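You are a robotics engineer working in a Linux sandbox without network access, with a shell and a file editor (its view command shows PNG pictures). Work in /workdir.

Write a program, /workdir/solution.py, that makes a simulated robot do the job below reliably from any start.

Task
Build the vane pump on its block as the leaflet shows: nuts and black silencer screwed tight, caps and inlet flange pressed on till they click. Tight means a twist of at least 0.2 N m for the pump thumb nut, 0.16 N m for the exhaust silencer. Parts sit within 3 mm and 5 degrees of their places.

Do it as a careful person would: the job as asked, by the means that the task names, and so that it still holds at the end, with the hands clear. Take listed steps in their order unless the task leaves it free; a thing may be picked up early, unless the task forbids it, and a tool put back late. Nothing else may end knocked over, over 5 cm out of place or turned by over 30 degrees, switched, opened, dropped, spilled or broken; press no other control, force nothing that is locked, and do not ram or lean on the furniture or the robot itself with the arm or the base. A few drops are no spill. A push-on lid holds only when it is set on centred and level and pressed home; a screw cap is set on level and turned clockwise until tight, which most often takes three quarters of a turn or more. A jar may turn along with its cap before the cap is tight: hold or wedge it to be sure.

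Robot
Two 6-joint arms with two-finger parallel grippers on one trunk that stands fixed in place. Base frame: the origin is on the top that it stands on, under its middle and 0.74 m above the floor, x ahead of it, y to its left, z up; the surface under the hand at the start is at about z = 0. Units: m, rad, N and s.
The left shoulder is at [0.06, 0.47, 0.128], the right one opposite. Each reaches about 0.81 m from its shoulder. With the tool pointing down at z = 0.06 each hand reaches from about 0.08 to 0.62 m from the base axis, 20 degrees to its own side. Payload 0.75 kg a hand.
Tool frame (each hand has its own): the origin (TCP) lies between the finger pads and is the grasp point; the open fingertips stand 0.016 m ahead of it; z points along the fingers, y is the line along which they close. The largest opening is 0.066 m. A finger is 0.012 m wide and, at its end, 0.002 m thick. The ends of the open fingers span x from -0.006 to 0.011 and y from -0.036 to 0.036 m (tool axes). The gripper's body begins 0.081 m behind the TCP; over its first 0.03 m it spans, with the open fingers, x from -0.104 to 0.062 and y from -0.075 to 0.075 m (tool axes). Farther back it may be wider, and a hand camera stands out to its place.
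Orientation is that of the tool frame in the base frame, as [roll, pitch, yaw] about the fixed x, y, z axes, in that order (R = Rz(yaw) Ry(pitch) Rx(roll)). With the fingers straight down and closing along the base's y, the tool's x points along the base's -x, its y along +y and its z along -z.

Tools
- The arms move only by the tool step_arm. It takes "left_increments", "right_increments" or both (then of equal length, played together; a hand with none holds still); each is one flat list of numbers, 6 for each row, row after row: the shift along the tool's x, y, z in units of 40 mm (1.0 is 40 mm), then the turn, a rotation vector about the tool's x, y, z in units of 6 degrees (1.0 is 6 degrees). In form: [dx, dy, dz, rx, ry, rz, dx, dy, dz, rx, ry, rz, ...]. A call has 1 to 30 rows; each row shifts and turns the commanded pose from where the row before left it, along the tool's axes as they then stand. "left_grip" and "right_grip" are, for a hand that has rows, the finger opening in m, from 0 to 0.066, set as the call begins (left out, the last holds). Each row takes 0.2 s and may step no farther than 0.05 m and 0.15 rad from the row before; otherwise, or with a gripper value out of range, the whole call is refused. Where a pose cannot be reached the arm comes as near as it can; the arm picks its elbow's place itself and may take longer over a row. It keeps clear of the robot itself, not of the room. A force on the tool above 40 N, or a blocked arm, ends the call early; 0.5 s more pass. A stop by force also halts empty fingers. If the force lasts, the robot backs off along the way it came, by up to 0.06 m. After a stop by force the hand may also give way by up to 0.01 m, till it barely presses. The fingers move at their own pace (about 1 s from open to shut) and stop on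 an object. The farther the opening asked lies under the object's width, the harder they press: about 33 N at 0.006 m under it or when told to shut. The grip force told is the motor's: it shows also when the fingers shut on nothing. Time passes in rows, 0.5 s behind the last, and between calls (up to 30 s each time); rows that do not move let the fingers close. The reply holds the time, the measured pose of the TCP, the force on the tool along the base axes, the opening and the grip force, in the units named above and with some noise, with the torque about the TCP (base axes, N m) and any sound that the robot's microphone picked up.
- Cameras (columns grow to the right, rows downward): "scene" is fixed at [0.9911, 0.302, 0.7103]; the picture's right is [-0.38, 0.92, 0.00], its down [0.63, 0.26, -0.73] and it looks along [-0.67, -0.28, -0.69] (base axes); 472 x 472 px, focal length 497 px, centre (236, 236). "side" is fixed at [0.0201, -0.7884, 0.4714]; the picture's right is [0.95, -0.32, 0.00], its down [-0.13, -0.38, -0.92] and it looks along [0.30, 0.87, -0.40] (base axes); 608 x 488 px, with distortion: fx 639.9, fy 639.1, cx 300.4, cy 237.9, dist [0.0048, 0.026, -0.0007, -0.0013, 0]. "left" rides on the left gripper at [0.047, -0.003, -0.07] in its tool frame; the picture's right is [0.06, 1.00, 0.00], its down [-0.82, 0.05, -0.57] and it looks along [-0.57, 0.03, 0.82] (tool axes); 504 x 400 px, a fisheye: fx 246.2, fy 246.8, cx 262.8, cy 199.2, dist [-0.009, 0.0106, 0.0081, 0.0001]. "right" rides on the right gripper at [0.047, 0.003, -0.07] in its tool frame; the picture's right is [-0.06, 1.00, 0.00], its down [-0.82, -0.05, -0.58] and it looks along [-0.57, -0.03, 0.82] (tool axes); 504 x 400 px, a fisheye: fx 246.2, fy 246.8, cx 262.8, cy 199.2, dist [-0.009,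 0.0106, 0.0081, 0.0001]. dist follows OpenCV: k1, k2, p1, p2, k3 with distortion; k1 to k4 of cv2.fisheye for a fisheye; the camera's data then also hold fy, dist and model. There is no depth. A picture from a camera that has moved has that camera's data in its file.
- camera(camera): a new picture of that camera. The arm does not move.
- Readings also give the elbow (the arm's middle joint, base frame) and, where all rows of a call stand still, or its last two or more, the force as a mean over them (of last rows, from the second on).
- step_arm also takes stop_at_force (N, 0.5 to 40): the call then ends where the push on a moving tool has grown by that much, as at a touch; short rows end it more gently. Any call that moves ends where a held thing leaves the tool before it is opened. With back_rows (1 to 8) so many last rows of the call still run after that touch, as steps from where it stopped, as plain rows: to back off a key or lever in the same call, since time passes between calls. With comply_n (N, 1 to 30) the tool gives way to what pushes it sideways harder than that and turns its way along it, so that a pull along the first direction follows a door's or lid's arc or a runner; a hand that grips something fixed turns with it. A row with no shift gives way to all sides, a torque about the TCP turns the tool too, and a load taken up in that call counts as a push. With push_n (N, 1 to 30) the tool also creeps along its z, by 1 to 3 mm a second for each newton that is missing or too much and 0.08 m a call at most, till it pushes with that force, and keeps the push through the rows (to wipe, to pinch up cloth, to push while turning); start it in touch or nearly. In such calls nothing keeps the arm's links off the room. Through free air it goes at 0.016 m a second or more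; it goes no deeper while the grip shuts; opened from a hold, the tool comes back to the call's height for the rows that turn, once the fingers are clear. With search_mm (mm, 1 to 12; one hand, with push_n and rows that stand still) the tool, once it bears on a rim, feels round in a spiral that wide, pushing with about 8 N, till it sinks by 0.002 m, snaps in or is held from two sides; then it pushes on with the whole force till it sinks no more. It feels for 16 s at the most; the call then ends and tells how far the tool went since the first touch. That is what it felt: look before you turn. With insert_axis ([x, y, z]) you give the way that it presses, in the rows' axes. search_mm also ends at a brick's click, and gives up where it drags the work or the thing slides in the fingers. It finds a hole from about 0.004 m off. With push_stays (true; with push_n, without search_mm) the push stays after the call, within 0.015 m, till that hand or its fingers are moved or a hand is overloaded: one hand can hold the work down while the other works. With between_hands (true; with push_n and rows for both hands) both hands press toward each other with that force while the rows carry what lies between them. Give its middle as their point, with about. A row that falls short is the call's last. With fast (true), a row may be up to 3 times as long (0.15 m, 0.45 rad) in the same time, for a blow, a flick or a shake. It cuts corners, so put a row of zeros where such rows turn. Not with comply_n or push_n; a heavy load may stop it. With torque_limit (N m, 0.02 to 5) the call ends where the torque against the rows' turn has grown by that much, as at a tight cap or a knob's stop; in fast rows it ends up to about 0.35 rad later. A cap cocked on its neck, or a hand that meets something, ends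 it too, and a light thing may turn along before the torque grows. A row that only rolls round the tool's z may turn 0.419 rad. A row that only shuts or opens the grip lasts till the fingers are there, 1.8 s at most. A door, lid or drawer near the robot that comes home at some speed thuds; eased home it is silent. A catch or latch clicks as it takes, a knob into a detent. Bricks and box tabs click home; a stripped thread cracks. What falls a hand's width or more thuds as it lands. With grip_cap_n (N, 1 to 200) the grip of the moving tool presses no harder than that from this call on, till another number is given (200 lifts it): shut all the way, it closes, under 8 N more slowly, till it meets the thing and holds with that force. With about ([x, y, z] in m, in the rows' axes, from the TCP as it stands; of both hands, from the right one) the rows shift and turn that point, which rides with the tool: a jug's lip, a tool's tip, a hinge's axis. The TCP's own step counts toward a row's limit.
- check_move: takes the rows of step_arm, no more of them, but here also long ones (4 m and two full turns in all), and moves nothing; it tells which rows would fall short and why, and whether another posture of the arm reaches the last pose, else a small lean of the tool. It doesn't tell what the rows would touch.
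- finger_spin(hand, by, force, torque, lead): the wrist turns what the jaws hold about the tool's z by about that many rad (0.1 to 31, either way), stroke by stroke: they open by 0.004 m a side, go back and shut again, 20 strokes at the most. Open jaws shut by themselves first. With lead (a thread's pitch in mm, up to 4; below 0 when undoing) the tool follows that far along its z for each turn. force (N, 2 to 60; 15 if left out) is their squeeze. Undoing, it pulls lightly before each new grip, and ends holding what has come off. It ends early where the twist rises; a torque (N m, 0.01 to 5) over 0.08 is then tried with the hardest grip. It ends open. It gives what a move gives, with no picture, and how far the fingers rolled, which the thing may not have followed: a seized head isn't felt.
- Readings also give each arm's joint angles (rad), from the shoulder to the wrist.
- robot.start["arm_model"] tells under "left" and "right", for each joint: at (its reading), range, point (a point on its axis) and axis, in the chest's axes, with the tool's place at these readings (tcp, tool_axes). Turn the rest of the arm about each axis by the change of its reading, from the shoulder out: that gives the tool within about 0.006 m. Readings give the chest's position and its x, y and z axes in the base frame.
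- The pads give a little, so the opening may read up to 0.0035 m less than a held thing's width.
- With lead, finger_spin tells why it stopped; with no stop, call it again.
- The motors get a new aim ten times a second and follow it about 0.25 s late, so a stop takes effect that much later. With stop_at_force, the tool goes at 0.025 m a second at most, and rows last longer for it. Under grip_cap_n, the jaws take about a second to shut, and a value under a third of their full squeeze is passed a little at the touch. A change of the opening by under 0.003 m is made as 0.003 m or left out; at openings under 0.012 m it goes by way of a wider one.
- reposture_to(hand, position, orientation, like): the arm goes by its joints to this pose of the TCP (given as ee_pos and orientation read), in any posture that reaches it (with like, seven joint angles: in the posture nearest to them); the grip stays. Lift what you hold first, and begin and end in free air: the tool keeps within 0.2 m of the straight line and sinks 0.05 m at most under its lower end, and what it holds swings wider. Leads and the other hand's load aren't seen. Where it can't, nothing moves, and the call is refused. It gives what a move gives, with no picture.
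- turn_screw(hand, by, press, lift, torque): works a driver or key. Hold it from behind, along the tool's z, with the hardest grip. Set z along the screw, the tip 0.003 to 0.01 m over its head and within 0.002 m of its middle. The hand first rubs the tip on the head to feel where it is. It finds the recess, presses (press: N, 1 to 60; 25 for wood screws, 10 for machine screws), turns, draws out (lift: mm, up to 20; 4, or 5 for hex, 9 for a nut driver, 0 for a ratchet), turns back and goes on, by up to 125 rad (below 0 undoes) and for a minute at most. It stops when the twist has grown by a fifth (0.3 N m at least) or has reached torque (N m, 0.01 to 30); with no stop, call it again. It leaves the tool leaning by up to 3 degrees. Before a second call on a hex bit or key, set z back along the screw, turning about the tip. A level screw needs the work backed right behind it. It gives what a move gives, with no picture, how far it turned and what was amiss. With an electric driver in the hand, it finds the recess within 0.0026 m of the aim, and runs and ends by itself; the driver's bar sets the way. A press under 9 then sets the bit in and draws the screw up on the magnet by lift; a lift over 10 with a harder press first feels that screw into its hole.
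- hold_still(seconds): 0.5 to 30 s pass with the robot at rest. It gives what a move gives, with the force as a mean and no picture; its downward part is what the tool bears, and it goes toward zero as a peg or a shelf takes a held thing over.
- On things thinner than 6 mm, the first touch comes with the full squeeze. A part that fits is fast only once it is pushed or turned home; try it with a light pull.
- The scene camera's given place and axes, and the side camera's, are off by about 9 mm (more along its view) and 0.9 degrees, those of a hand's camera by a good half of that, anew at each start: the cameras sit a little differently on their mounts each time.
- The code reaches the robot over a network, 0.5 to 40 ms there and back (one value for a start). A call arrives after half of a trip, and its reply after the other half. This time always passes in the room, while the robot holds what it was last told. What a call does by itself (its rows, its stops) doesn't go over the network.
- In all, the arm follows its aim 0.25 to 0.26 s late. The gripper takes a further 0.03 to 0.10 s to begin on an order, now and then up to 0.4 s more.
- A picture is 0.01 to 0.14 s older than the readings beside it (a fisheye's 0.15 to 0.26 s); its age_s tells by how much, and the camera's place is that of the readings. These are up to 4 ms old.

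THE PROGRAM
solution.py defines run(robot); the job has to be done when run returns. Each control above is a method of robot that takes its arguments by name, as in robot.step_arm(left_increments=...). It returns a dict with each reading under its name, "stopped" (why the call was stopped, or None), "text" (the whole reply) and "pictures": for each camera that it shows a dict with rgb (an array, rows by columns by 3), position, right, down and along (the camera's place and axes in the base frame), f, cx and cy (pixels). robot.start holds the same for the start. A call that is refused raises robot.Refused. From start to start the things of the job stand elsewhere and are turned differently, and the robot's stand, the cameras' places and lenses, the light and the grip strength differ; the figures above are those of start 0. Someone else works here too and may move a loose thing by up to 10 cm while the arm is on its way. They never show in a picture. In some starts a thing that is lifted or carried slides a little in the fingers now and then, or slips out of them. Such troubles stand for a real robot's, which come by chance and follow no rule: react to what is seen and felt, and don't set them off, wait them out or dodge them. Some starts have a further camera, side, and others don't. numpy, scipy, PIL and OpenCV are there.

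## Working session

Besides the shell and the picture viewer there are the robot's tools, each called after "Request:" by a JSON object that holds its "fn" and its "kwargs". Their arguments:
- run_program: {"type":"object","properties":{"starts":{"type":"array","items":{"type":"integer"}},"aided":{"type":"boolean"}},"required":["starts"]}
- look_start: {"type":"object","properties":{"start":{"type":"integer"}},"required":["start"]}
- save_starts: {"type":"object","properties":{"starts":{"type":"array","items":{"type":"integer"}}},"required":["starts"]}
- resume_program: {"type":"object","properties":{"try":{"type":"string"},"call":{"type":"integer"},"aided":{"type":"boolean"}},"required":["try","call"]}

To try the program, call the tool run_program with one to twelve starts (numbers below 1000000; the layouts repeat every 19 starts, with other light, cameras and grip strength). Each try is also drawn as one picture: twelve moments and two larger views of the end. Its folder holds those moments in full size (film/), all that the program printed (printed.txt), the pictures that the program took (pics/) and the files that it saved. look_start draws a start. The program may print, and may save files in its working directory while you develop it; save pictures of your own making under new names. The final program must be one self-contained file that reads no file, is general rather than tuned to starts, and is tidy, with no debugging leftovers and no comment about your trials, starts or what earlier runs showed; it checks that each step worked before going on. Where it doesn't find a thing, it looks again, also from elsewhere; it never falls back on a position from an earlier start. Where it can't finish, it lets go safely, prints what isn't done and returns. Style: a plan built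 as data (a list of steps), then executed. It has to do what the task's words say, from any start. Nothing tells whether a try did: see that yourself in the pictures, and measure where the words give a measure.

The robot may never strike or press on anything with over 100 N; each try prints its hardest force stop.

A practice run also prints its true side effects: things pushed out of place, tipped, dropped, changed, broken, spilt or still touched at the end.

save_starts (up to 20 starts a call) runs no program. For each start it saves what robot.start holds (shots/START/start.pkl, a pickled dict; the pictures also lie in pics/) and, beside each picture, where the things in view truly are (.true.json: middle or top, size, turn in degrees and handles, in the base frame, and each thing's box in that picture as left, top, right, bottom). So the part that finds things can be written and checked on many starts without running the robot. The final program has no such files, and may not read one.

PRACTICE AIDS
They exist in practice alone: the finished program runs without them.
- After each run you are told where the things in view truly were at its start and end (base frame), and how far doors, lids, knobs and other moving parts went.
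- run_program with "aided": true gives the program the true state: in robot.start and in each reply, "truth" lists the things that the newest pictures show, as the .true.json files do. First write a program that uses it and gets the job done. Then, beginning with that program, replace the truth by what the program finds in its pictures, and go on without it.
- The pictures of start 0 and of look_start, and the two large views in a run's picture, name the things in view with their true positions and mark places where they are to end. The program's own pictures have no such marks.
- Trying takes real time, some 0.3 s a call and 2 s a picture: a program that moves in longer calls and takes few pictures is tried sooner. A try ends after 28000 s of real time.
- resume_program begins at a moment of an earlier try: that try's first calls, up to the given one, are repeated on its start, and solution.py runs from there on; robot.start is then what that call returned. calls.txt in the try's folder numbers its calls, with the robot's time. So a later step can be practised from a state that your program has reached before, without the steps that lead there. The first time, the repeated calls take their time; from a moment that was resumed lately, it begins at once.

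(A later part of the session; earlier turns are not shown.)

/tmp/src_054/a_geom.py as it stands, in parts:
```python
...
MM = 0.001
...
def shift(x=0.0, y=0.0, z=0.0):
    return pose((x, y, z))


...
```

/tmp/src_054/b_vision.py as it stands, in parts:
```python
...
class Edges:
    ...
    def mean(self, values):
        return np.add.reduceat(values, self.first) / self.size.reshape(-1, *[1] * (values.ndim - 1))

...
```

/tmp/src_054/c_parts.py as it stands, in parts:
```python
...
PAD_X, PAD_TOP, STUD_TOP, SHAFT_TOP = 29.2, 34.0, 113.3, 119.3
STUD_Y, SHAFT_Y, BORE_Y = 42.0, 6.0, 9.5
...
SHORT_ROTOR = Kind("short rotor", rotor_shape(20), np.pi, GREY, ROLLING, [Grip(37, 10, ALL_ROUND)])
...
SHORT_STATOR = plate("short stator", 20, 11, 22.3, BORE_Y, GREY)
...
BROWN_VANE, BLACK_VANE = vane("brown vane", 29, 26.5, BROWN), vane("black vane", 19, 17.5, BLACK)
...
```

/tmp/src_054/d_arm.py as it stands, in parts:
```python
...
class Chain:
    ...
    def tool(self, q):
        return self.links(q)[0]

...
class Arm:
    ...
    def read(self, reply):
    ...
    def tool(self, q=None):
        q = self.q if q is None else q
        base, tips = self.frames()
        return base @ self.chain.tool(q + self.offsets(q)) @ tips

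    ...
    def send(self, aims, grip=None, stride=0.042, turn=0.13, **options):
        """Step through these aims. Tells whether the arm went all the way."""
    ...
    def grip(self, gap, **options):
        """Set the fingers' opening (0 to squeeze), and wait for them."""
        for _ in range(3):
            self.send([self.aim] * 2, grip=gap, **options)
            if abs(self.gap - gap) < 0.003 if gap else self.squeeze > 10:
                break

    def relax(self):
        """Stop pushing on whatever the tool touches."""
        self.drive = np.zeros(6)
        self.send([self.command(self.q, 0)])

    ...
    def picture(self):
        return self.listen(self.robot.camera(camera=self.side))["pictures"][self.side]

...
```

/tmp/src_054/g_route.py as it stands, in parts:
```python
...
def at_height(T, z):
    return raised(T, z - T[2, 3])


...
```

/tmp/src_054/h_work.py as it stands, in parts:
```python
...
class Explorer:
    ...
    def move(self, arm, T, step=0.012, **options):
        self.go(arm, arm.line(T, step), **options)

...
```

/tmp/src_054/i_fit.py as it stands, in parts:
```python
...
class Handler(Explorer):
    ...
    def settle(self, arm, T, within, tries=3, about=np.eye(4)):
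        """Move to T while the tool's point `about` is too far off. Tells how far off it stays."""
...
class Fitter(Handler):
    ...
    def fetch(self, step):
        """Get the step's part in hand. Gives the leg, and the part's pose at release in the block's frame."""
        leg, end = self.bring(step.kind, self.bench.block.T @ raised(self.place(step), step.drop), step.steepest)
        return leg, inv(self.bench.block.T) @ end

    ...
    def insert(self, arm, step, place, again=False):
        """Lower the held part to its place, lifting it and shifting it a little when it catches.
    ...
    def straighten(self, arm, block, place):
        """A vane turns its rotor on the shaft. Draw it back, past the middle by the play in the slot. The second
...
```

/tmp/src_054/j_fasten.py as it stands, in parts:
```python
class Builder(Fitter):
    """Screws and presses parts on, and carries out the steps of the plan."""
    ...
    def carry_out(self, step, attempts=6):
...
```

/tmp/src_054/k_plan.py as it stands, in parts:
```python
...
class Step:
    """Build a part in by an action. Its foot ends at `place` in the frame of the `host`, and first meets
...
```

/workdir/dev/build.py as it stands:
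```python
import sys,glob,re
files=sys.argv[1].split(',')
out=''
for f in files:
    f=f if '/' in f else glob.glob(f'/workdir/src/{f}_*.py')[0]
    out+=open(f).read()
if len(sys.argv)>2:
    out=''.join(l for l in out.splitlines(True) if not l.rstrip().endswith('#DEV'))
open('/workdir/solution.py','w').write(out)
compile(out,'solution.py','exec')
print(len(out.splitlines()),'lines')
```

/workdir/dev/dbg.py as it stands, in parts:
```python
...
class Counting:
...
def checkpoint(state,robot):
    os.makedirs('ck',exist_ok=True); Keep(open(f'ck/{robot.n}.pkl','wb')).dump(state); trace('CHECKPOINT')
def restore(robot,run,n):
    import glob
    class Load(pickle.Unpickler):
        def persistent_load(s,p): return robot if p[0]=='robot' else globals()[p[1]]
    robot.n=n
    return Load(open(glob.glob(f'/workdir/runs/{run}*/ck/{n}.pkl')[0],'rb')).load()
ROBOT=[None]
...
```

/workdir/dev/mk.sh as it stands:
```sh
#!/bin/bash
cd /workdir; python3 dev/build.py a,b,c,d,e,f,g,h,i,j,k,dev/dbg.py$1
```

Request:
{"fn": "resume_program", "kwargs": {"try": "058_start256", "call": 140, "aided": true}}

```text
start 256: the program ran to its end; ended at 334 s after 26 calls; force stops 0; side effects: none; picture: runs/059_start256/film.png
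truly, at the start (base frame, m): tall rotor middle [0.389, 0.095, 0.015], turned -93.0 degrees; tall stator middle [0.241, 0.212, 0.015], turned 32.0 degrees; dividing plate middle [0.417, 0.247, 0.005], turned 95.0 degrees; short rotor middle [0.223, -0.197, 0.01], turned 82.0 degrees; short stator middle [0.3, -0.416, 0.01], turned -158.0 degrees; end plate middle [0.273, -0.304, 0.006], turned 29.0 degrees; brown vane middle [0.24, 0.004, 0.019], turned -90.0 degrees; brown vane middle [0.24, -0.032, 0.019], turned -90.0 degrees; black vane middle [0.24, -0.068, 0.014], turned -90.0 degrees; black vane middle [0.24, -0.104, 0.014], turned -90.0 degrees; pump thumb nut middle [0.422, -0.183, 0.009], turned 63.0 degrees; pump thumb nut middle [0.556, -0.37, 0.009], turned 178.0 degrees; shaft cap middle [0.166, -0.066, 0.009], turned 111.0 degrees; inlet flange middle [0.465, 0.09, 0.015], turned -138.0 degrees; ballast cap middle [0.083, -0.013, 0.009], turned -153.0 degrees; exhaust silencer middle [0.503, -0.033, 0.016], turned -155.0 degrees
truly, at the end (base frame, m): tall rotor middle [0.389, 0.095, 0.015], turned -93.0 degrees; tall stator middle [0.241, 0.212, 0.015], turned 32.0 degrees; dividing plate middle [0.417, 0.247, 0.005], turned 95.0 degrees; short rotor middle [0.39, -0.044, 0.044], turned 89.0 degrees; short stator middle [0.3, -0.416, 0.01], turned -158.0 degrees; end plate middle [0.273, -0.304, 0.006], turned 29.0 degrees; brown vane middle [0.24, 0.004, 0.019], turned -90.0 degrees; brown vane middle [0.354, -0.032, 0.034], turned -180.0 degrees; black vane middle [0.24, -0.068, 0.014], turned -90.0 degrees; black vane middle [0.24, -0.104, 0.014], turned -90.0 degrees; pump thumb nut middle [0.422, -0.183, 0.009], turned 63.0 degrees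; pump thumb nut middle [0.556, -0.37, 0.009], turned 178.0 degrees; shaft cap middle [0.166, -0.066, 0.009], turned 111.0 degrees; inlet flange middle [0.465, 0.09, 0.015], turned -138.0 degrees; ballast cap middle [0.083, -0.013, 0.009], turned -153.0 degrees; exhaust silencer middle [0.503, -0.033, 0.016], turned -155.0 degrees
```

```bash
cd /workdir; cat > dev/drops.py <<'E'
import sys,glob,collections,numpy as np
by=collections.defaultdict(list)
for f in glob.glob(f'/workdir/runs/{sys.argv[1]}*/drops.txt'):
    for l in open(f):
        p=l.split(); by[p[0],p[1]].append([float(x) for x in p[2:]])
for k,v in by.items():
    v=np.array(v); y=np.abs(v[:,4]); y=y[~np.isnan(y)].astype(int)
    print(k,len(v),'h',v[:,0].mean().round(1),'side',v[:,1].mean().round(2),v[:,1].std().round(2),'gap',v[:,2].mean().round(1),'sq',v[:,3].mean().round(1),'|yaw| hist',np.bincount(y,minlength=7),'rotor rms',np.sqrt((v[:,5]**2).mean()).round(1))
E
python3 dev/drops.py 059; head -12 runs/059*/drops.txt
```

```text
('2', '0') 1 h 0.3 side 0.3 0.0 gap 3.0 sq 33.2 |yaw| hist [1 0 0 0 0 0 0] rotor rms 1.0
('5', '0') 1 h 2.4 side -0.4 0.0 gap 3.0 sq 33.2 |yaw| hist [1 0 0 0 0 0 0] rotor rms 0.0
('8.5', '0') 1 h 7.5 side 0.9 0.0 gap 3.0 sq 33.5 |yaw| hist [0 0 1 0 0 0 0] rotor rms 4.0
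('8.5', '2') 1 h 8.3 side 0.0 0.0 gap 3.7 sq 4.1 |yaw| hist [0 0 0 0 0 0 0 0 0 0 0 0 0 0 0 0 0 0 0 0 0 0 0 0 0 0 0 0 0 0 0 0 0 0 0 0 0
 0 0 0 0 0 0 0 0 0 0 0 0 0 0 0 0 0 0 0 0 0 0 0 0 0 0 0 0 0 0 0 0 0 0 0 0 0
 0 0 0 0 0 0 0 0 0 0 0 0 0 0 0 0 1] rotor rms 1.0
2 0 0.3 0.3 3.0 33.2 0 -1 0.376 0
5 0 2.4 -0.4 3.0 33.2 0 0 0.376 0
8.5 0 7.5 0.9 3.0 33.5 -2 -4 0.375 0
8.5 2 8.3 0.0 3.7 4.1 -90 -1 0.354 103
```

```bash
cd /workdir; cat > dev/z9.py <<'E'

def run(robot):
    robot=ROBOT[0]=Counting(robot)
    if SETUP:
        F=restore(robot,'047_start256',71)
        for a in F.arms: a.read(robot.start)
        F.carry_out(Step(Builder.stack, SHORT_ROTOR, (PAD_X, SHAFT_Y, 34), SHAFT_TOP))
        F.carry_out(Step(Builder.stack, SHORT_STATOR, (PAD_X, 0, 34), SHAFT_TOP))
        step=Step(Builder.slot, BROWN_VANE, (-14.6, 0, 0), 54, SHORT_ROTOR, drop=4, steepest=20)
        leg,place=F.fetch(step); arm=leg.arm
        block=F.insert(arm,step,place); F.straighten(arm,block,place)
        arm.relax()
        F.lab=(arm,block,place,leg.give.gap)
        checkpoint(F,robot); print(robot.n)
    else:
        F=restore(robot,*CK)
    arm,block,place,gap=F.lab
    if not SETUP: arm.read(robot.start)
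    arm.held=None
    home=arm.tool(); rng=np.random.default_rng(1)
    def truth():
        arm.picture()
        v=[t for t in robot.truth if 'vane' in t['name'] and t['centre'][2]>0.03]
        r=[t for t in robot.truth if 'rotor' in t['name'] and t['centre'][2]>0.03]
        return (v[0] if v else None),(r[0] if r else {'yaw':90})
    w=lambda y:int((y+180)%180-90)
    arm.grip(gap); v,r=truth(); x0=v['centre'][0]
    for k in range(COUNT_):
        h,soft=VARIANTS[k%len(VARIANTS)]
        off=shift(v['centre'][0]-x0)
        F.move(arm,off@home); arm.grip(0,grip_cap_n=200); z0=arm.tool()[2,3]
        up=at_height(home,z0+h*MM)
        F.move(arm,up,0.004); F.settle(arm,up,0.0006,2)
        if soft: arm.send([arm.aim]*5,grip=0,grip_cap_n=soft)
        z1,g,s=arm.tool()[2,3],arm.gap,arm.squeeze
        side=(arm.tool()-home)[1,3]
        arm.grip(gap); v2,r=truth(); v=v2 or v
        with open('drops.txt','a') as f: print(h,soft,round((z1-z0)*1000,1),round(side*1000,1),round(g*1000,1),s,w(v2['yaw']) if v2 else 'nan',w(r['yaw']),v['centre'][0],v['tilt'],file=f)
        if v['tilt']>8: break
SETUP=True; CK=None
VARIANTS=[(2,0),(5,0),(8.5,0),(8.5,2)]; COUNT_=200
E
dev/mk.sh ,dev/z9.py
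```

```text
2283 lines
```

Request:
{"fn": "resume_program", "kwargs": {"try": "047_start256", "call": 71, "aided": true}}

```text
start 256: the program ran to its end; ended at 2267 s after 1497 calls; force stops 0; side effects: none; picture: runs/060_start256/film.png
truly, at the start (base frame, m): tall rotor middle [0.389, 0.095, 0.015], turned -93.0 degrees; tall stator middle [0.241, 0.212, 0.015], turned 32.0 degrees; dividing plate middle [0.417, 0.247, 0.005], turned 95.0 degrees; short rotor middle [0.223, -0.197, 0.01], turned 82.0 degrees; short stator middle [0.3, -0.416, 0.01], turned -158.0 degrees; end plate middle [0.273, -0.304, 0.006], turned 29.0 degrees; brown vane middle [0.24, 0.004, 0.019], turned -90.0 degrees; brown vane middle [0.24, -0.032, 0.019], turned -90.0 degrees; black vane middle [0.24, -0.068, 0.014], turned -90.0 degrees; black vane middle [0.24, -0.104, 0.014], turned -90.0 degrees; pump thumb nut middle [0.422, -0.183, 0.009], turned 63.0 degrees; pump thumb nut middle [0.556, -0.37, 0.009], turned 178.0 degrees; shaft cap middle [0.166, -0.066, 0.009], turned 111.0 degrees; inlet flange middle [0.465, 0.09, 0.015], turned -138.0 degrees; ballast cap middle [0.083, -0.013, 0.009], turned -153.0 degrees; exhaust silencer middle [0.503, -0.033, 0.016], turned -155.0 degrees
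truly, at the end (base frame, m): tall rotor middle [0.389, 0.095, 0.015], turned -93.0 degrees; tall stator middle [0.241, 0.212, 0.015], turned 32.0 degrees; dividing plate middle [0.417, 0.247, 0.005], turned 95.0 degrees; short rotor middle [0.39, -0.044, 0.044], turned 92.0 degrees; short stator middle [0.389, -0.05, 0.044], turned -90.0 degrees; end plate middle [0.273, -0.304, 0.006], turned 29.0 degrees; brown vane middle [0.24, 0.004, 0.019], turned -90.0 degrees; brown vane middle [0.374, -0.045, 0.049], turned -88.0 degrees; black vane middle [0.24, -0.068, 0.014], turned -90.0 degrees; black vane middle [0.24, -0.104, 0.014], turned -90.0 degrees; pump thumb nut middle [0.422, -0.183, 0.009], turned 63.0 degrees; pump thumb nut middle [0.556, -0.37, 0.009], turned 178.0 degrees; shaft cap middle [0.166, -0.066, 0.009], turned 111.0 degrees; inlet flange middle [0.465, 0.09, 0.015], turned -138.0 degrees; ballast cap middle [0.083, -0.013, 0.009], turned -153.0 degrees; exhaust silencer middle [0.503, -0.033, 0.016], turned -155.0 degrees
182
```

```bash
cd /workdir; python3 dev/drops.py 060 | cut -c1-200; head -12 runs/060*/drops.txt
```

```text
('2', '0') 50 h 1.4 side 0.03 0.51 gap 3.0 sq 33.0 |yaw| hist [37 10  2  1  0  0  0] rotor rms 1.1
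('5', '0') 50 h 4.5 side 0.17 0.53 gap 3.0 sq 33.0 |yaw| hist [25 10 12  3  0  0  0] rotor rms 1.0
('8.5', '0') 50 h 7.5 side -0.07 0.39 gap 3.0 sq 33.0 |yaw| hist [36 10  1  3  0  0  0] rotor rms 0.8
('8.5', '2') 50 h 7.3 side -0.05 0.46 gap 3.7 sq 4.4 |yaw| hist [26 14  7  1  2  0  0] rotor rms 0.9
2 0 1.8 -0.5 3.0 33.2 -1 0 0.375 0
5 0 5.5 0.7 3.0 33.0 -1 -2 0.375 0
8.5 0 8.8 -0.2 3.0 32.5 0 -1 0.374 0
8.5 2 8.2 0.6 3.7 4.8 -1 -1 0.376 0
2 0 2.0 0.1 3.0 33.5 0 0 0.376 0
5 0 6.2 0.5 3.0 33.5 -1 -1 0.375 0
8.5 0 9.3 0.2 3.0 33.1 0 -1 0.376 0
8.5 2 8.0 -0.1 3.7 3.7 0 -1 0.375 0
2 0 1.2 -0.4 3.0 33.2 0 0 0.375 0
5 0 4.9 0.3 3.0 33.1 0 -1 0.375 0
8.5 0 7.9 -0.3 3.0 32.6 0 -2 0.375 0
8.5 2 7.0 -0.2 3.7 4.3 -2 -1 0.375 0
```

```bash
cd /workdir; python3 dev/build.py a,b,c,d,e,f,g,h,i,j,k strip; cmp solution.py /tmp/clean_055.py && echo same
```

```text
2155 lines
same
```

Request:
{"fn": "run_program", "kwargs": {"starts": [334,335,336,337,338,339,340,341,342,343], "aided": false}}

```text
start 334: the program ran to its end; ended at 2311 s after 1217 calls; force stops 0; side effects: none; picture: runs/061_start334/film.png
truly, at the start (base frame, m): tall rotor middle [0.077, -0.203, 0.015], turned 140.0 degrees; tall stator middle [0.169, 0.248, 0.015], turned 2.0 degrees; dividing plate middle [0.45, 0.233, 0.005], turned -90.0 degrees; short rotor middle [0.519, -0.137, 0.01], turned -47.0 degrees; short stator middle [0.211, -0.382, 0.01], turned 100.0 degrees; end plate middle [0.434, -0.253, 0.006], turned 180.0 degrees; brown vane middle [0.24, 0.004, 0.019], turned -90.0 degrees; brown vane middle [0.24, -0.032, 0.019], turned -90.0 degrees; black vane middle [0.24, -0.068, 0.014], turned -90.0 degrees; black vane middle [0.24, -0.104, 0.014], turned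 -90.0 degrees; pump thumb nut middle [0.304, -0.308, 0.009], turned 135.0 degrees; pump thumb nut middle [0.481, -0.013, 0.009], turned 138.0 degrees; shaft cap middle [0.406, -0.489, 0.009], turned 116.0 degrees; inlet flange middle [0.337, 0.254, 0.015], turned 114.0 degrees; ballast cap middle [0.326, 0.103, 0.009], turned -141.0 degrees; exhaust silencer middle [0.165, 0.03, 0.016], turned -124.0 degrees
truly, at the end (base frame, m): tall rotor middle [0.39, -0.044, 0.049], turned 86.0 degrees; tall stator middle [0.39, -0.051, 0.049], turned -90.0 degrees; dividing plate middle [0.39, -0.05, 0.069], turned -90.0 degrees; short rotor middle [0.39, -0.044, 0.084], turned -90.0 degrees; short stator middle [0.39, -0.05, 0.084], turned -90.0 degrees; end plate middle [0.39, -0.051, 0.1], turned -90.0 degrees; brown vane middle [0.376, -0.042, 0.049], turned 86.0 degrees; brown vane middle [0.404, -0.044, 0.049], turned -91.0 degrees; black vane middle [0.404, -0.045, 0.084], turned -91.0 degrees; black vane middle [0.376, -0.044, 0.084], turned 90.0 degrees; pump thumb nut middle [0.39, -0.092, 0.115], turned -108.0 degrees; pump thumb nut middle [0.39, -0.008, 0.115], turned 38.0 degrees; shaft cap middle [0.39, -0.044, 0.118], turned -154.0 degrees; inlet flange middle [0.318, 0.001, 0.047], turned -144.0 degrees; ballast cap middle [0.318, -0.05, 0.041], turned 41.0 degrees; exhaust silencer middle [0.318, -0.101, 0.052], turned -161.0 degrees
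press the inlet flange: the inlet flange isn't between the fingers
The pump is built.

start 335: the program ran to its end; ended at 2209 s after 1203 calls; force stops 1, the hardest at 40 N; side effects: none; picture: runs/061_start335/film.png
truly, at the start (base frame, m): tall rotor middle [0.331, 0.254, 0.015], turned -161.0 degrees; tall stator middle [0.15, 0.324, 0.015], turned 48.0 degrees; dividing plate middle [0.485, 0.464, 0.005], turned -89.0 degrees; short rotor middle [0.264, 0.226, 0.01], turned -67.0 degrees; short stator middle [0.426, -0.234, 0.01], turned 150.0 degrees; end plate middle [0.269, -0.113, 0.006], turned 80.0 degrees; brown vane middle [0.14, 0.154, 0.019], turned -90.0 degrees; brown vane middle [0.14, 0.118, 0.019], turned -90.0 degrees; black vane middle [0.14, 0.082, 0.014], turned -90.0 degrees; black vane middle [0.14, 0.046, 0.014], turned -90.0 degrees; pump thumb nut middle [0.387, -0.006, 0.009], turned -120.0 degrees; pump thumb nut middle [0.146, -0.055, 0.009], turned -75.0 degrees; shaft cap middle [0.348, -0.069, 0.009], turned 93.0 degrees; inlet flange middle [0.394, 0.166, 0.015], turned -128.0 degrees; ballast cap middle [0.099, 0.209, 0.009], turned -15.0 degrees; exhaust silencer middle [0.253, 0.368, 0.016], turned 161.0 degrees
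truly, at the end (base frame, m): tall rotor middle [0.29, 0.107, 0.049], turned -90.0 degrees; tall stator middle [0.29, 0.1, 0.049], turned -90.0 degrees; dividing plate middle [0.29, 0.099, 0.069], turned -90.0 degrees; short rotor middle [0.29, 0.106, 0.084], turned -87.0 degrees; short stator middle [0.29, 0.099, 0.084], turned -90.0 degrees; end plate middle [0.29, 0.1, 0.1], turned -90.0 degrees; brown vane middle [0.274, 0.106, 0.049], turned 90.0 degrees; brown vane middle [0.304, 0.106, 0.049], turned -90.0 degrees; black vane middle [0.304, 0.106, 0.084], turned -89.0 degrees; black vane middle [0.276, 0.105, 0.084], turned 90.0 degrees; pump thumb nut middle [0.29, 0.058, 0.115], turned -3.0 degrees; pump thumb nut middle [0.29, 0.142, 0.115], turned 54.0 degrees; shaft cap middle [0.29, 0.106, 0.117], turned 64.0 degrees; inlet flange middle [0.218, 0.151, 0.047], turned -158.0 degrees; ballast cap middle [0.218, 0.1, 0.041], turned -151.0 degrees; exhaust silencer middle [0.218, 0.049, 0.052], turned 55.0 degrees
stack the tall stator: the left arm was stopped: out of reach
The pump is built.

start 336: the program ran to its end; ended at 2281 s after 1192 calls; force stops 0; side effects: none; picture: runs/061_start336/film.png
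truly, at the start (base frame, m): tall rotor middle [0.107, -0.009, 0.015], turned 123.0 degrees; tall stator middle [0.253, 0.204, 0.015], turned 77.0 degrees; dividing plate middle [0.21, 0.327, 0.005], turned 165.0 degrees; short rotor middle [0.374, -0.363, 0.01], turned 0.0 degrees; short stator middle [0.479, -0.305, 0.01], turned 84.0 degrees; end plate middle [0.3, -0.221, 0.006], turned -82.0 degrees; brown vane middle [0.19, 0.054, 0.019], turned -90.0 degrees; brown vane middle [0.19, 0.018, 0.019], turned -90.0 degrees; black vane middle [0.19, -0.018, 0.014], turned -90.0 degrees; black vane middle [0.19, -0.054, 0.014], turned -90.0 degrees; pump thumb nut middle [0.47, -0.144, 0.009], turned 164.0 degrees; pump thumb nut middle [0.08, -0.166, 0.009], turned -30.0 degrees; shaft cap middle [0.194, -0.255, 0.009], turned 153.0 degrees; inlet flange middle [0.398, 0.168, 0.015], turned 30.0 degrees; ballast cap middle [0.067, 0.095, 0.009], turned -36.0 degrees; exhaust silencer middle [0.446, -0.08, 0.016], turned 158.0 degrees
truly, at the end (base frame, m): tall rotor middle [0.34, 0.005, 0.049], turned 94.0 degrees; tall stator middle [0.34, 0.0, 0.049], turned -90.0 degrees; dividing plate middle [0.34, 0.001, 0.069], turned -90.0 degrees; short rotor middle [0.34, 0.006, 0.084], turned 92.0 degrees; short stator middle [0.34, -0.001, 0.084], turned -90.0 degrees; end plate middle [0.34, 0.0, 0.1], turned -90.0 degrees; brown vane middle [0.326, 0.005, 0.049], turned 94.0 degrees; brown vane middle [0.354, 0.006, 0.049], turned -89.0 degrees; black vane middle [0.355, 0.007, 0.084], turned -91.0 degrees; black vane middle [0.325, 0.006, 0.084], turned 90.0 degrees; pump thumb nut middle [0.34, -0.042, 0.115], turned -75.0 degrees; pump thumb nut middle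 [0.34, 0.042, 0.115], turned 170.0 degrees; shaft cap middle [0.34, 0.006, 0.117], turned -176.0 degrees; inlet flange middle [0.268, 0.051, 0.047], turned 30.0 degrees; ballast cap middle [0.268, 0.0, 0.041], turned 100.0 degrees; exhaust silencer middle [0.268, -0.051, 0.052], turned 35.0 degrees
stack the end plate: the end plate isn't between the fingers
The pump is built.

start 337: the program ran to its end; ended at 2455 s after 1375 calls; force stops 0; side effects: none; picture: runs/061_start337/film.png
truly, at the start (base frame, m): tall rotor middle [0.182, 0.197, 0.015], turned -130.0 degrees; tall stator middle [0.019, 0.214, 0.015], turned 81.0 degrees; dividing plate middle [0.237, 0.328, 0.005], turned 75.0 degrees; short rotor middle [0.33, -0.029, 0.01], turned -118.0 degrees; short stator middle [0.021, -0.131, 0.01], turned -3.0 degrees; end plate middle [0.158, -0.247, 0.006], turned -2.0 degrees; brown vane middle [0.09, 0.054, 0.019], turned -90.0 degrees; brown vane middle [0.09, 0.018, 0.019], turned -90.0 degrees; black vane middle [0.09, -0.018, 0.014], turned -90.0 degrees; black vane middle [0.09, -0.054, 0.014], turned -90.0 degrees; pump thumb nut middle [0.325, -0.233, 0.009], turned -97.0 degrees; pump thumb nut middle [0.195, -0.365, 0.009], turned 96.0 degrees; shaft cap middle [0.383, -0.28, 0.009], turned -30.0 degrees; inlet flange middle [0.336, 0.05, 0.015], turned -46.0 degrees; ballast cap middle [0.399, 0.342, 0.009], turned -103.0 degrees; exhaust silencer middle [0.329, -0.152, 0.016], turned 32.0 degrees
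truly, at the end (base frame, m): tall rotor middle [0.24, 0.006, 0.049], turned -90.0 degrees; tall stator middle [0.24, 0.0, 0.049], turned -90.0 degrees; dividing plate middle [0.24, 0.0, 0.069], turned -90.0 degrees; short rotor middle [0.24, 0.006, 0.084], turned -89.0 degrees; short stator middle [0.24, -0.001, 0.084], turned -91.0 degrees; end plate middle [0.241, 0.0, 0.1], turned -90.0 degrees; brown vane middle [0.254, 0.006, 0.049], turned -90.0 degrees; brown vane middle [0.225, 0.006, 0.049], turned 90.0 degrees; black vane middle [0.226, 0.006, 0.084], turned 91.0 degrees; black vane middle [0.254, 0.006, 0.084], turned -89.0 degrees; pump thumb nut middle [0.24, -0.042, 0.115], turned 37.0 degrees; pump thumb nut middle [0.24, 0.042, 0.115], turned -143.0 degrees; shaft cap middle [0.24, 0.006, 0.117], turned 0.0 degrees; inlet flange middle [0.168, 0.051, 0.047], turned -90.0 degrees; ballast cap middle [0.168, 0.0, 0.041], turned 61.0 degrees; exhaust silencer middle [0.168, -0.051, 0.052], turned -13.0 degrees
The pump is built.

start 338: the program ran to its end; ended at 2130 s after 1130 calls; force stops 0; side effects: none; picture: runs/061_start338/film.png
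truly, at the start (base frame, m): tall rotor middle [0.178, 0.258, 0.015], turned 104.0 degrees; tall stator middle [0.364, 0.149, 0.015], turned -72.0 degrees; dividing plate middle [0.445, 0.327, 0.005], turned 94.0 degrees; short rotor middle [0.199, -0.284, 0.01], turned 36.0 degrees; short stator middle [0.297, -0.39, 0.01], turned 163.0 degrees; end plate middle [0.333, -0.264, 0.006], turned -134.0 degrees; brown vane middle [0.24, 0.004, 0.019], turned -90.0 degrees; brown vane middle [0.24, -0.032, 0.019], turned -90.0 degrees; black vane middle [0.24, -0.068, 0.014], turned -90.0 degrees; black vane middle [0.24, -0.104, 0.014], turned -90.0 degrees; pump thumb nut middle [0.439, -0.403, 0.009], turned 67.0 degrees; pump thumb nut middle [0.468, -0.321, 0.009], turned 86.0 degrees; shaft cap middle [0.472, -0.097, 0.009], turned 97.0 degrees; inlet flange middle [0.481, 0.238, 0.015], turned -13.0 degrees; ballast cap middle [0.26, 0.106, 0.009], turned -80.0 degrees; exhaust silencer middle [0.187, 0.065, 0.016], turned -162.0 degrees
truly, at the end (base frame, m): tall rotor middle [0.39, -0.044, 0.049], turned 90.0 degrees; tall stator middle [0.39, -0.051, 0.049], turned -90.0 degrees; dividing plate middle [0.39, -0.05, 0.069], turned -90.0 degrees; short rotor middle [0.39, -0.044, 0.084], turned 91.0 degrees; short stator middle [0.39, -0.05, 0.084], turned -90.0 degrees; end plate middle [0.389, -0.05, 0.1], turned -90.0 degrees; brown vane middle [0.375, -0.043, 0.049], turned 90.0 degrees; brown vane middle [0.405, -0.043, 0.049], turned -88.0 degrees; black vane middle [0.376, -0.044, 0.084], turned 90.0 degrees; pump thumb nut middle [0.39, -0.008, 0.115], turned -157.0 degrees; pump thumb nut middle [0.39, -0.092, 0.115], turned -150.0 degrees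; shaft cap middle [0.39, -0.044, 0.118], turned 67.0 degrees; inlet flange middle [0.318, 0.001, 0.047], turned -28.0 degrees; ballast cap middle [0.318, -0.05, 0.042], turned 132.0 degrees; exhaust silencer middle [0.318, -0.101, 0.052], turned -6.0 degrees
The pump is built.

start 339: the program ran to its end; ended at 2046 s after 1129 calls; force stops 0; side effects: none; picture: runs/061_start339/film.png
truly, at the start (base frame, m): tall rotor middle [0.223, 0.382, 0.015], turned 163.0 degrees; tall stator middle [0.217, 0.202, 0.015], turned 170.0 degrees; dividing plate middle [0.356, 0.453, 0.005], turned 67.0 degrees; short rotor middle [0.446, -0.322, 0.01], turned 10.0 degrees; short stator middle [0.277, -0.348, 0.01], turned 175.0 degrees; end plate middle [0.294, -0.214, 0.006], turned 172.0 degrees; brown vane middle [0.19, 0.104, 0.019], turned -90.0 degrees; brown vane middle [0.19, 0.068, 0.019], turned -90.0 degrees; black vane middle [0.19, 0.032, 0.014], turned -90.0 degrees; black vane middle [0.19, -0.004, 0.014], turned -90.0 degrees; pump thumb nut middle [0.355, 0.231, 0.009], turned 80.0 degrees; pump thumb nut middle [0.44, 0.176, 0.009], turned 47.0 degrees; shaft cap middle [0.403, -0.097, 0.009], turned -116.0 degrees; inlet flange middle [0.396, 0.284, 0.015], turned -7.0 degrees; ballast cap middle [0.391, 0.178, 0.009], turned 153.0 degrees; exhaust silencer middle [0.123, 0.05, 0.016], turned 152.0 degrees
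truly, at the end (base frame, m): tall rotor middle [0.34, 0.056, 0.049], turned -89.0 degrees; tall stator middle [0.34, 0.05, 0.049], turned -90.0 degrees; dividing plate middle [0.34, 0.05, 0.069], turned -90.0 degrees; short rotor middle [0.34, 0.057, 0.084], turned 91.0 degrees; short stator middle [0.34, 0.049, 0.084], turned -90.0 degrees; end plate middle [0.34, 0.051, 0.1], turned -90.0 degrees; brown vane middle [0.325, 0.056, 0.049], turned 91.0 degrees; brown vane middle [0.355, 0.056, 0.049], turned -88.0 degrees; black vane middle [0.354, 0.057, 0.084], turned -90.0 degrees; black vane middle [0.325, 0.056, 0.084], turned 90.0 degrees; pump thumb nut middle [0.34, 0.092, 0.115], turned 155.0 degrees; pump thumb nut middle [0.34, 0.008, 0.115], turned 125.0 degrees; shaft cap middle [0.34, 0.056, 0.117], turned -87.0 degrees; inlet flange middle [0.268, 0.101, 0.047], turned -23.0 degrees; ballast cap middle [0.268, 0.05, 0.041], turned -133.0 degrees; exhaust silencer middle [0.268, -0.001, 0.052], turned 5.0 degrees
The pump is built.

start 340: the program ran to its end; ended at 2275 s after 1222 calls; force stops 0; side effects: none; picture: runs/061_start340/film.png
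truly, at the start (base frame, m): tall rotor middle [0.457, 0.031, 0.015], turned 177.0 degrees; tall stator middle [0.227, 0.392, 0.015], turned 155.0 degrees; dividing plate middle [0.091, 0.167, 0.005], turned -139.0 degrees; short rotor middle [0.353, -0.207, 0.01], turned 50.0 degrees; short stator middle [0.22, -0.193, 0.01], turned 113.0 degrees; end plate middle [0.473, -0.346, 0.006], turned -35.0 degrees; brown vane middle [0.24, 0.104, 0.019], turned -90.0 degrees; brown vane middle [0.24, 0.068, 0.019], turned -90.0 degrees; black vane middle [0.24, 0.032, 0.014], turned -90.0 degrees; black vane middle [0.24, -0.004, 0.014], turned -90.0 degrees; pump thumb nut middle [0.435, -0.261, 0.009], turned -72.0 degrees; pump thumb nut middle [0.503, 0.122, 0.009], turned 31.0 degrees; shaft cap middle [0.592, -0.212, 0.009], turned -168.0 degrees; inlet flange middle [0.424, 0.418, 0.015], turned 95.0 degrees; ballast cap middle [0.226, 0.205, 0.009], turned 91.0 degrees; exhaust silencer middle [0.518, -0.027, 0.016], turned -153.0 degrees
truly, at the end (base frame, m): tall rotor middle [0.39, 0.056, 0.049], turned -90.0 degrees; tall stator middle [0.39, 0.05, 0.049], turned -90.0 degrees; dividing plate middle [0.39, 0.05, 0.069], turned -90.0 degrees; short rotor middle [0.39, 0.056, 0.084], turned 91.0 degrees; short stator middle [0.389, 0.05, 0.084], turned -90.0 degrees; end plate middle [0.39, 0.05, 0.1], turned -90.0 degrees; brown vane middle [0.375, 0.057, 0.049], turned 90.0 degrees; brown vane middle [0.405, 0.056, 0.049], turned -90.0 degrees; black vane middle [0.404, 0.057, 0.084], turned -88.0 degrees; black vane middle [0.375, 0.056, 0.084], turned 90.0 degrees; pump thumb nut middle [0.39, 0.092, 0.115], turned 98.0 degrees; pump thumb nut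 middle [0.39, 0.008, 0.115], turned 101.0 degrees; shaft cap middle [0.39, 0.056, 0.118], turned -106.0 degrees; inlet flange middle [0.318, 0.101, 0.047], turned 52.0 degrees; ballast cap middle [0.318, 0.05, 0.041], turned 149.0 degrees; exhaust silencer middle [0.318, -0.001, 0.052], turned 131.0 degrees
The pump is built.

start 341: the program ran to its end; ended at 3121 s after 1503 calls; force stops 1, the hardest at 40 N; side effects: none; picture: runs/061_start341/film.png
truly, at the start (base frame, m): tall rotor middle [0.372, 0.188, 0.015], turned 94.0 degrees; tall stator middle [0.181, 0.246, 0.015], turned 94.0 degrees; dividing plate middle [-0.002, 0.167, 0.005], turned -121.0 degrees; short rotor middle [0.073, -0.07, 0.01], turned 130.0 degrees; short stator middle [0.112, -0.277, 0.01], turned -69.0 degrees; end plate middle [0.391, -0.326, 0.006], turned 140.0 degrees; brown vane middle [0.14, 0.104, 0.019], turned -90.0 degrees; brown vane middle [0.14, 0.068, 0.019], turned -90.0 degrees; black vane middle [0.14, 0.032, 0.014], turned -90.0 degrees; black vane middle [0.14, -0.004, 0.014], turned -90.0 degrees; pump thumb nut middle [0.41, -0.038, 0.009], turned 2.0 degrees; pump thumb nut middle [0.242, -0.152, 0.009], turned -34.0 degrees; shaft cap middle [0.196, -0.165, 0.009], turned 83.0 degrees; inlet flange middle [0.263, 0.243, 0.015], turned 100.0 degrees; ballast cap middle [0.121, 0.156, 0.009], turned -145.0 degrees; exhaust silencer middle [0.391, 0.1, 0.016], turned 148.0 degrees
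truly, at the end (base frame, m): tall rotor middle [0.29, 0.056, 0.049], turned 90.0 degrees; tall stator middle [0.29, 0.05, 0.049], turned -90.0 degrees; dividing plate middle [0.291, 0.05, 0.069], turned -90.0 degrees; short rotor middle [0.29, 0.056, 0.084], turned 91.0 degrees; short stator middle [0.29, 0.05, 0.084], turned -90.0 degrees; end plate middle [0.29, 0.049, 0.1], turned -90.0 degrees; brown vane middle [0.274, 0.056, 0.049], turned 91.0 degrees; brown vane middle [0.304, 0.056, 0.049], turned -91.0 degrees; black vane middle [0.305, 0.056, 0.084], turned -91.0 degrees; black vane middle [0.276, 0.055, 0.084], turned 91.0 degrees; pump thumb nut middle [0.29, 0.008, 0.115], turned 124.0 degrees; pump thumb nut middle [0.29, 0.092, 0.115], turned 108.0 degrees; shaft cap middle [0.279, 0.034, 0.114], turned 103.0 degrees; inlet flange middle [0.263, 0.243, 0.015], turned 100.0 degrees; ballast cap middle [0.121, 0.156, 0.009], turned -145.0 degrees; exhaust silencer middle [0.218, -0.001, 0.052], turned -4.0 degrees
press the shaft cap: no shaft cap was found
press the shaft cap: no shaft cap was found
press the shaft cap: no shaft cap was found
press the shaft cap: no shaft cap was found
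press the shaft cap: no shaft cap was found
press the shaft cap: no shaft cap was found
Stopped: press the shaft cap failed 6 times
Not done: press the shaft cap; press the ballast cap; press the inlet flange

start 342: the program ran to its end; ended at 2411 s after 1240 calls; force stops 1, the hardest at 40 N; side effects: none; picture: runs/061_start342/film.png
truly, at the start (base frame, m): tall rotor middle [0.231, 0.293, 0.015], turned -158.0 degrees; tall stator middle [0.141, 0.097, 0.015], turned -82.0 degrees; dividing plate middle [0.441, 0.218, 0.005], turned 93.0 degrees; short rotor middle [0.236, -0.108, 0.01], turned -94.0 degrees; short stator middle [0.48, -0.156, 0.01], turned -164.0 degrees; end plate middle [0.288, -0.252, 0.006], turned 28.0 degrees; brown vane middle [0.24, 0.104, 0.019], turned -90.0 degrees; brown vane middle [0.24, 0.068, 0.019], turned -90.0 degrees; black vane middle [0.24, 0.032, 0.014], turned -90.0 degrees; black vane middle [0.24, -0.004, 0.014], turned -90.0 degrees; pump thumb nut middle [0.388, -0.211, 0.009], turned -166.0 degrees; pump thumb nut middle [0.321, -0.16, 0.009], turned -79.0 degrees; shaft cap middle [0.41, -0.283, 0.009], turned -96.0 degrees; inlet flange middle [0.264, 0.212, 0.015], turned 2.0 degrees; ballast cap middle [0.643, 0.255, 0.009], turned 42.0 degrees; exhaust silencer middle [0.521, -0.073, 0.016], turned 153.0 degrees
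truly, at the end (base frame, m): tall rotor middle [0.39, 0.056, 0.049], turned -89.0 degrees; tall stator middle [0.389, 0.05, 0.049], turned -90.0 degrees; dividing plate middle [0.391, 0.05, 0.069], turned -90.0 degrees; short rotor middle [0.39, 0.056, 0.084], turned -89.0 degrees; short stator middle [0.391, 0.05, 0.084], turned -90.0 degrees; end plate middle [0.39, 0.05, 0.1], turned -90.0 degrees; brown vane middle [0.374, 0.056, 0.049], turned 90.0 degrees; brown vane middle [0.404, 0.056, 0.049], turned -89.0 degrees; black vane middle [0.405, 0.056, 0.084], turned -90.0 degrees; black vane middle [0.376, 0.055, 0.084], turned 90.0 degrees; pump thumb nut middle [0.39, 0.092, 0.115], turned -26.0 degrees; pump thumb nut middle [0.39, 0.008, 0.115], turned -162.0 degrees; shaft cap middle [0.39, 0.056, 0.117], turned -80.0 degrees; inlet flange middle [0.318, 0.101, 0.047], turned 17.0 degrees; ballast cap middle [0.318, 0.05, 0.041], turned 81.0 degrees; exhaust silencer middle [0.318, -0.001, 0.052], turned -4.0 degrees
slot the brown vane: the brown vane isn't between the fingers
The pump is built.

start 343: the program ran to its end; ended at 2156 s after 1173 calls; force stops 0; side effects: none; picture: runs/061_start343/film.png
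truly, at the start (base frame, m): tall rotor middle [0.338, 0.205, 0.015], turned -25.0 degrees; tall stator middle [0.153, 0.325, 0.015], turned 48.0 degrees; dividing plate middle [0.389, 0.31, 0.005], turned 138.0 degrees; short rotor middle [0.184, -0.291, 0.01], turned -118.0 degrees; short stator middle [0.418, -0.181, 0.01], turned -123.0 degrees; end plate middle [0.255, -0.117, 0.006], turned 79.0 degrees; brown vane middle [0.19, 0.104, 0.019], turned -90.0 degrees; brown vane middle [0.19, 0.068, 0.019], turned -90.0 degrees; black vane middle [0.19, 0.032, 0.014], turned -90.0 degrees; black vane middle [0.19, -0.004, 0.014], turned -90.0 degrees; pump thumb nut middle [0.264, 0.191, 0.009], turned -91.0 degrees; pump thumb nut middle [0.272, -0.227, 0.009], turned -166.0 degrees; shaft cap middle [0.085, -0.063, 0.009], turned 145.0 degrees; inlet flange middle [0.457, 0.112, 0.015], turned -90.0 degrees; ballast cap middle [0.322, 0.47, 0.009], turned 139.0 degrees; exhaust silencer middle [0.457, -0.077, 0.016], turned -127.0 degrees
truly, at the end (base frame, m): tall rotor middle [0.34, 0.055, 0.049], turned 94.0 degrees; tall stator middle [0.34, 0.05, 0.049], turned -90.0 degrees; dividing plate middle [0.34, 0.05, 0.069], turned -90.0 degrees; short stator middle [0.34, 0.051, 0.084], turned -90.0 degrees; end plate middle [0.34, 0.05, 0.1], turned -90.0 degrees; brown vane middle [0.325, 0.055, 0.049], turned 95.0 degrees; brown vane middle [0.356, 0.056, 0.049], turned -89.0 degrees; black vane middle [0.354, 0.056, 0.084], turned -89.0 degrees; black vane middle [0.324, 0.056, 0.084], turned 90.0 degrees; pump thumb nut middle [0.34, 0.008, 0.115], turned 41.0 degrees; pump thumb nut middle [0.34, 0.092, 0.115], turned -77.0 degrees; shaft cap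 middle [0.34, 0.056, 0.118], turned 132.0 degrees; inlet flange middle [0.268, 0.101, 0.047], turned -60.0 degrees; ballast cap middle [0.268, 0.05, 0.042], turned -71.0 degrees; exhaust silencer middle [0.268, -0.001, 0.052], turned -19.0 degrees
The pump is built.
```

```bash
cd /workdir; ls runs | tail -15; cat runs/061_start341/printed.txt; wc -l src/*.py; tail -60 runs/061_start341/calls.txt | cut -c1-200
```

```text
056_start333
057_start256
058_start256
059_start256
060_start256
061_start334
061_start335
061_start336
061_start337
061_start338
061_start339
061_start340
061_start341
061_start342
061_start343
press the shaft cap: no shaft cap was found
press the shaft cap: no shaft cap was found
press the shaft cap: no shaft cap was found
press the shaft cap: no shaft cap was found
press the shaft cap: no shaft cap was found
press the shaft cap: no shaft cap was found
Stopped: press the shaft cap failed 6 times
Not done: press the shaft cap; press the ballast cap; press the inlet flange
   108 src/a_geom.py
   330 src/b_vision.py
   173 src/c_parts.py
   294 src/d_arm.py
    66 src/e_find.py
   166 src/f_bench.py
   213 src/g_route.py
   233 src/h_work.py
   394 src/i_fit.py
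   158 src/j_fasten.py
    51 src/k_plan.py
  2186 total
1444 2966.9 s camera
1445 2971.2 s step_arm
1446 2971.2 s camera
1447 2976.1 s step_arm
1448 2976.1 s camera
1449 2979.3 s step_arm
1450 2979.3 s camera
1451 2985.8 s step_arm
1452 2986.7 s step_arm
1453 2986.7 s camera
1454 2991.1 s step_arm
1455 2991.1 s camera
1456 2997.6 s step_arm
1457 2998.5 s step_arm
1458 2998.5 s camera
1459 3000.8 s step_arm
1460 3000.8 s camera
1461 3004.4 s step_arm
1462 3004.4 s camera
1463 3008.9 s step_arm
1464 3008.9 s camera
1465 3012.3 s step_arm
1466 3012.3 s camera
1467 3016.6 s step_arm
1468 3016.6 s camera
1469 3021.5 s step_arm
1470 3021.5 s camera
1471 3024.7 s step_arm
1472 3024.7 s camera
1473 3031.2 s step_arm
1474 3032.1 s step_arm
1475 3032.1 s camera
1476 3036.5 s step_arm
1477 3036.5 s camera
1478 3043.0 s step_arm
1479 3043.9 s step_arm
1480 3043.9 s camera
1481 3050.5 s step_arm
1482 3052.6 s step_arm
1483 3052.6 s camera
1484 3058.6 s step_arm
1485 3058.6 s camera
1486 3063.7 s step_arm
1487 3063.7 s camera
1488 3070.2 s step_arm
1489 3070.9 s step_arm
1490 3077.5 s step_arm
1491 3084.0 s step_arm
1492 3085.3 s step_arm
1493 3085.3 s camera
1494 3090.5 s step_arm
1495 3090.5 s camera
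1496 3095.1 s step_arm
1497 3095.1 s camera
1498 3101.2 s step_arm
1499 3101.3 s camera
1500 3106.2 s step_arm
1501 3106.2 s camera
1502 3119.7 s step_arm
1503 3121.0 s step_arm
```

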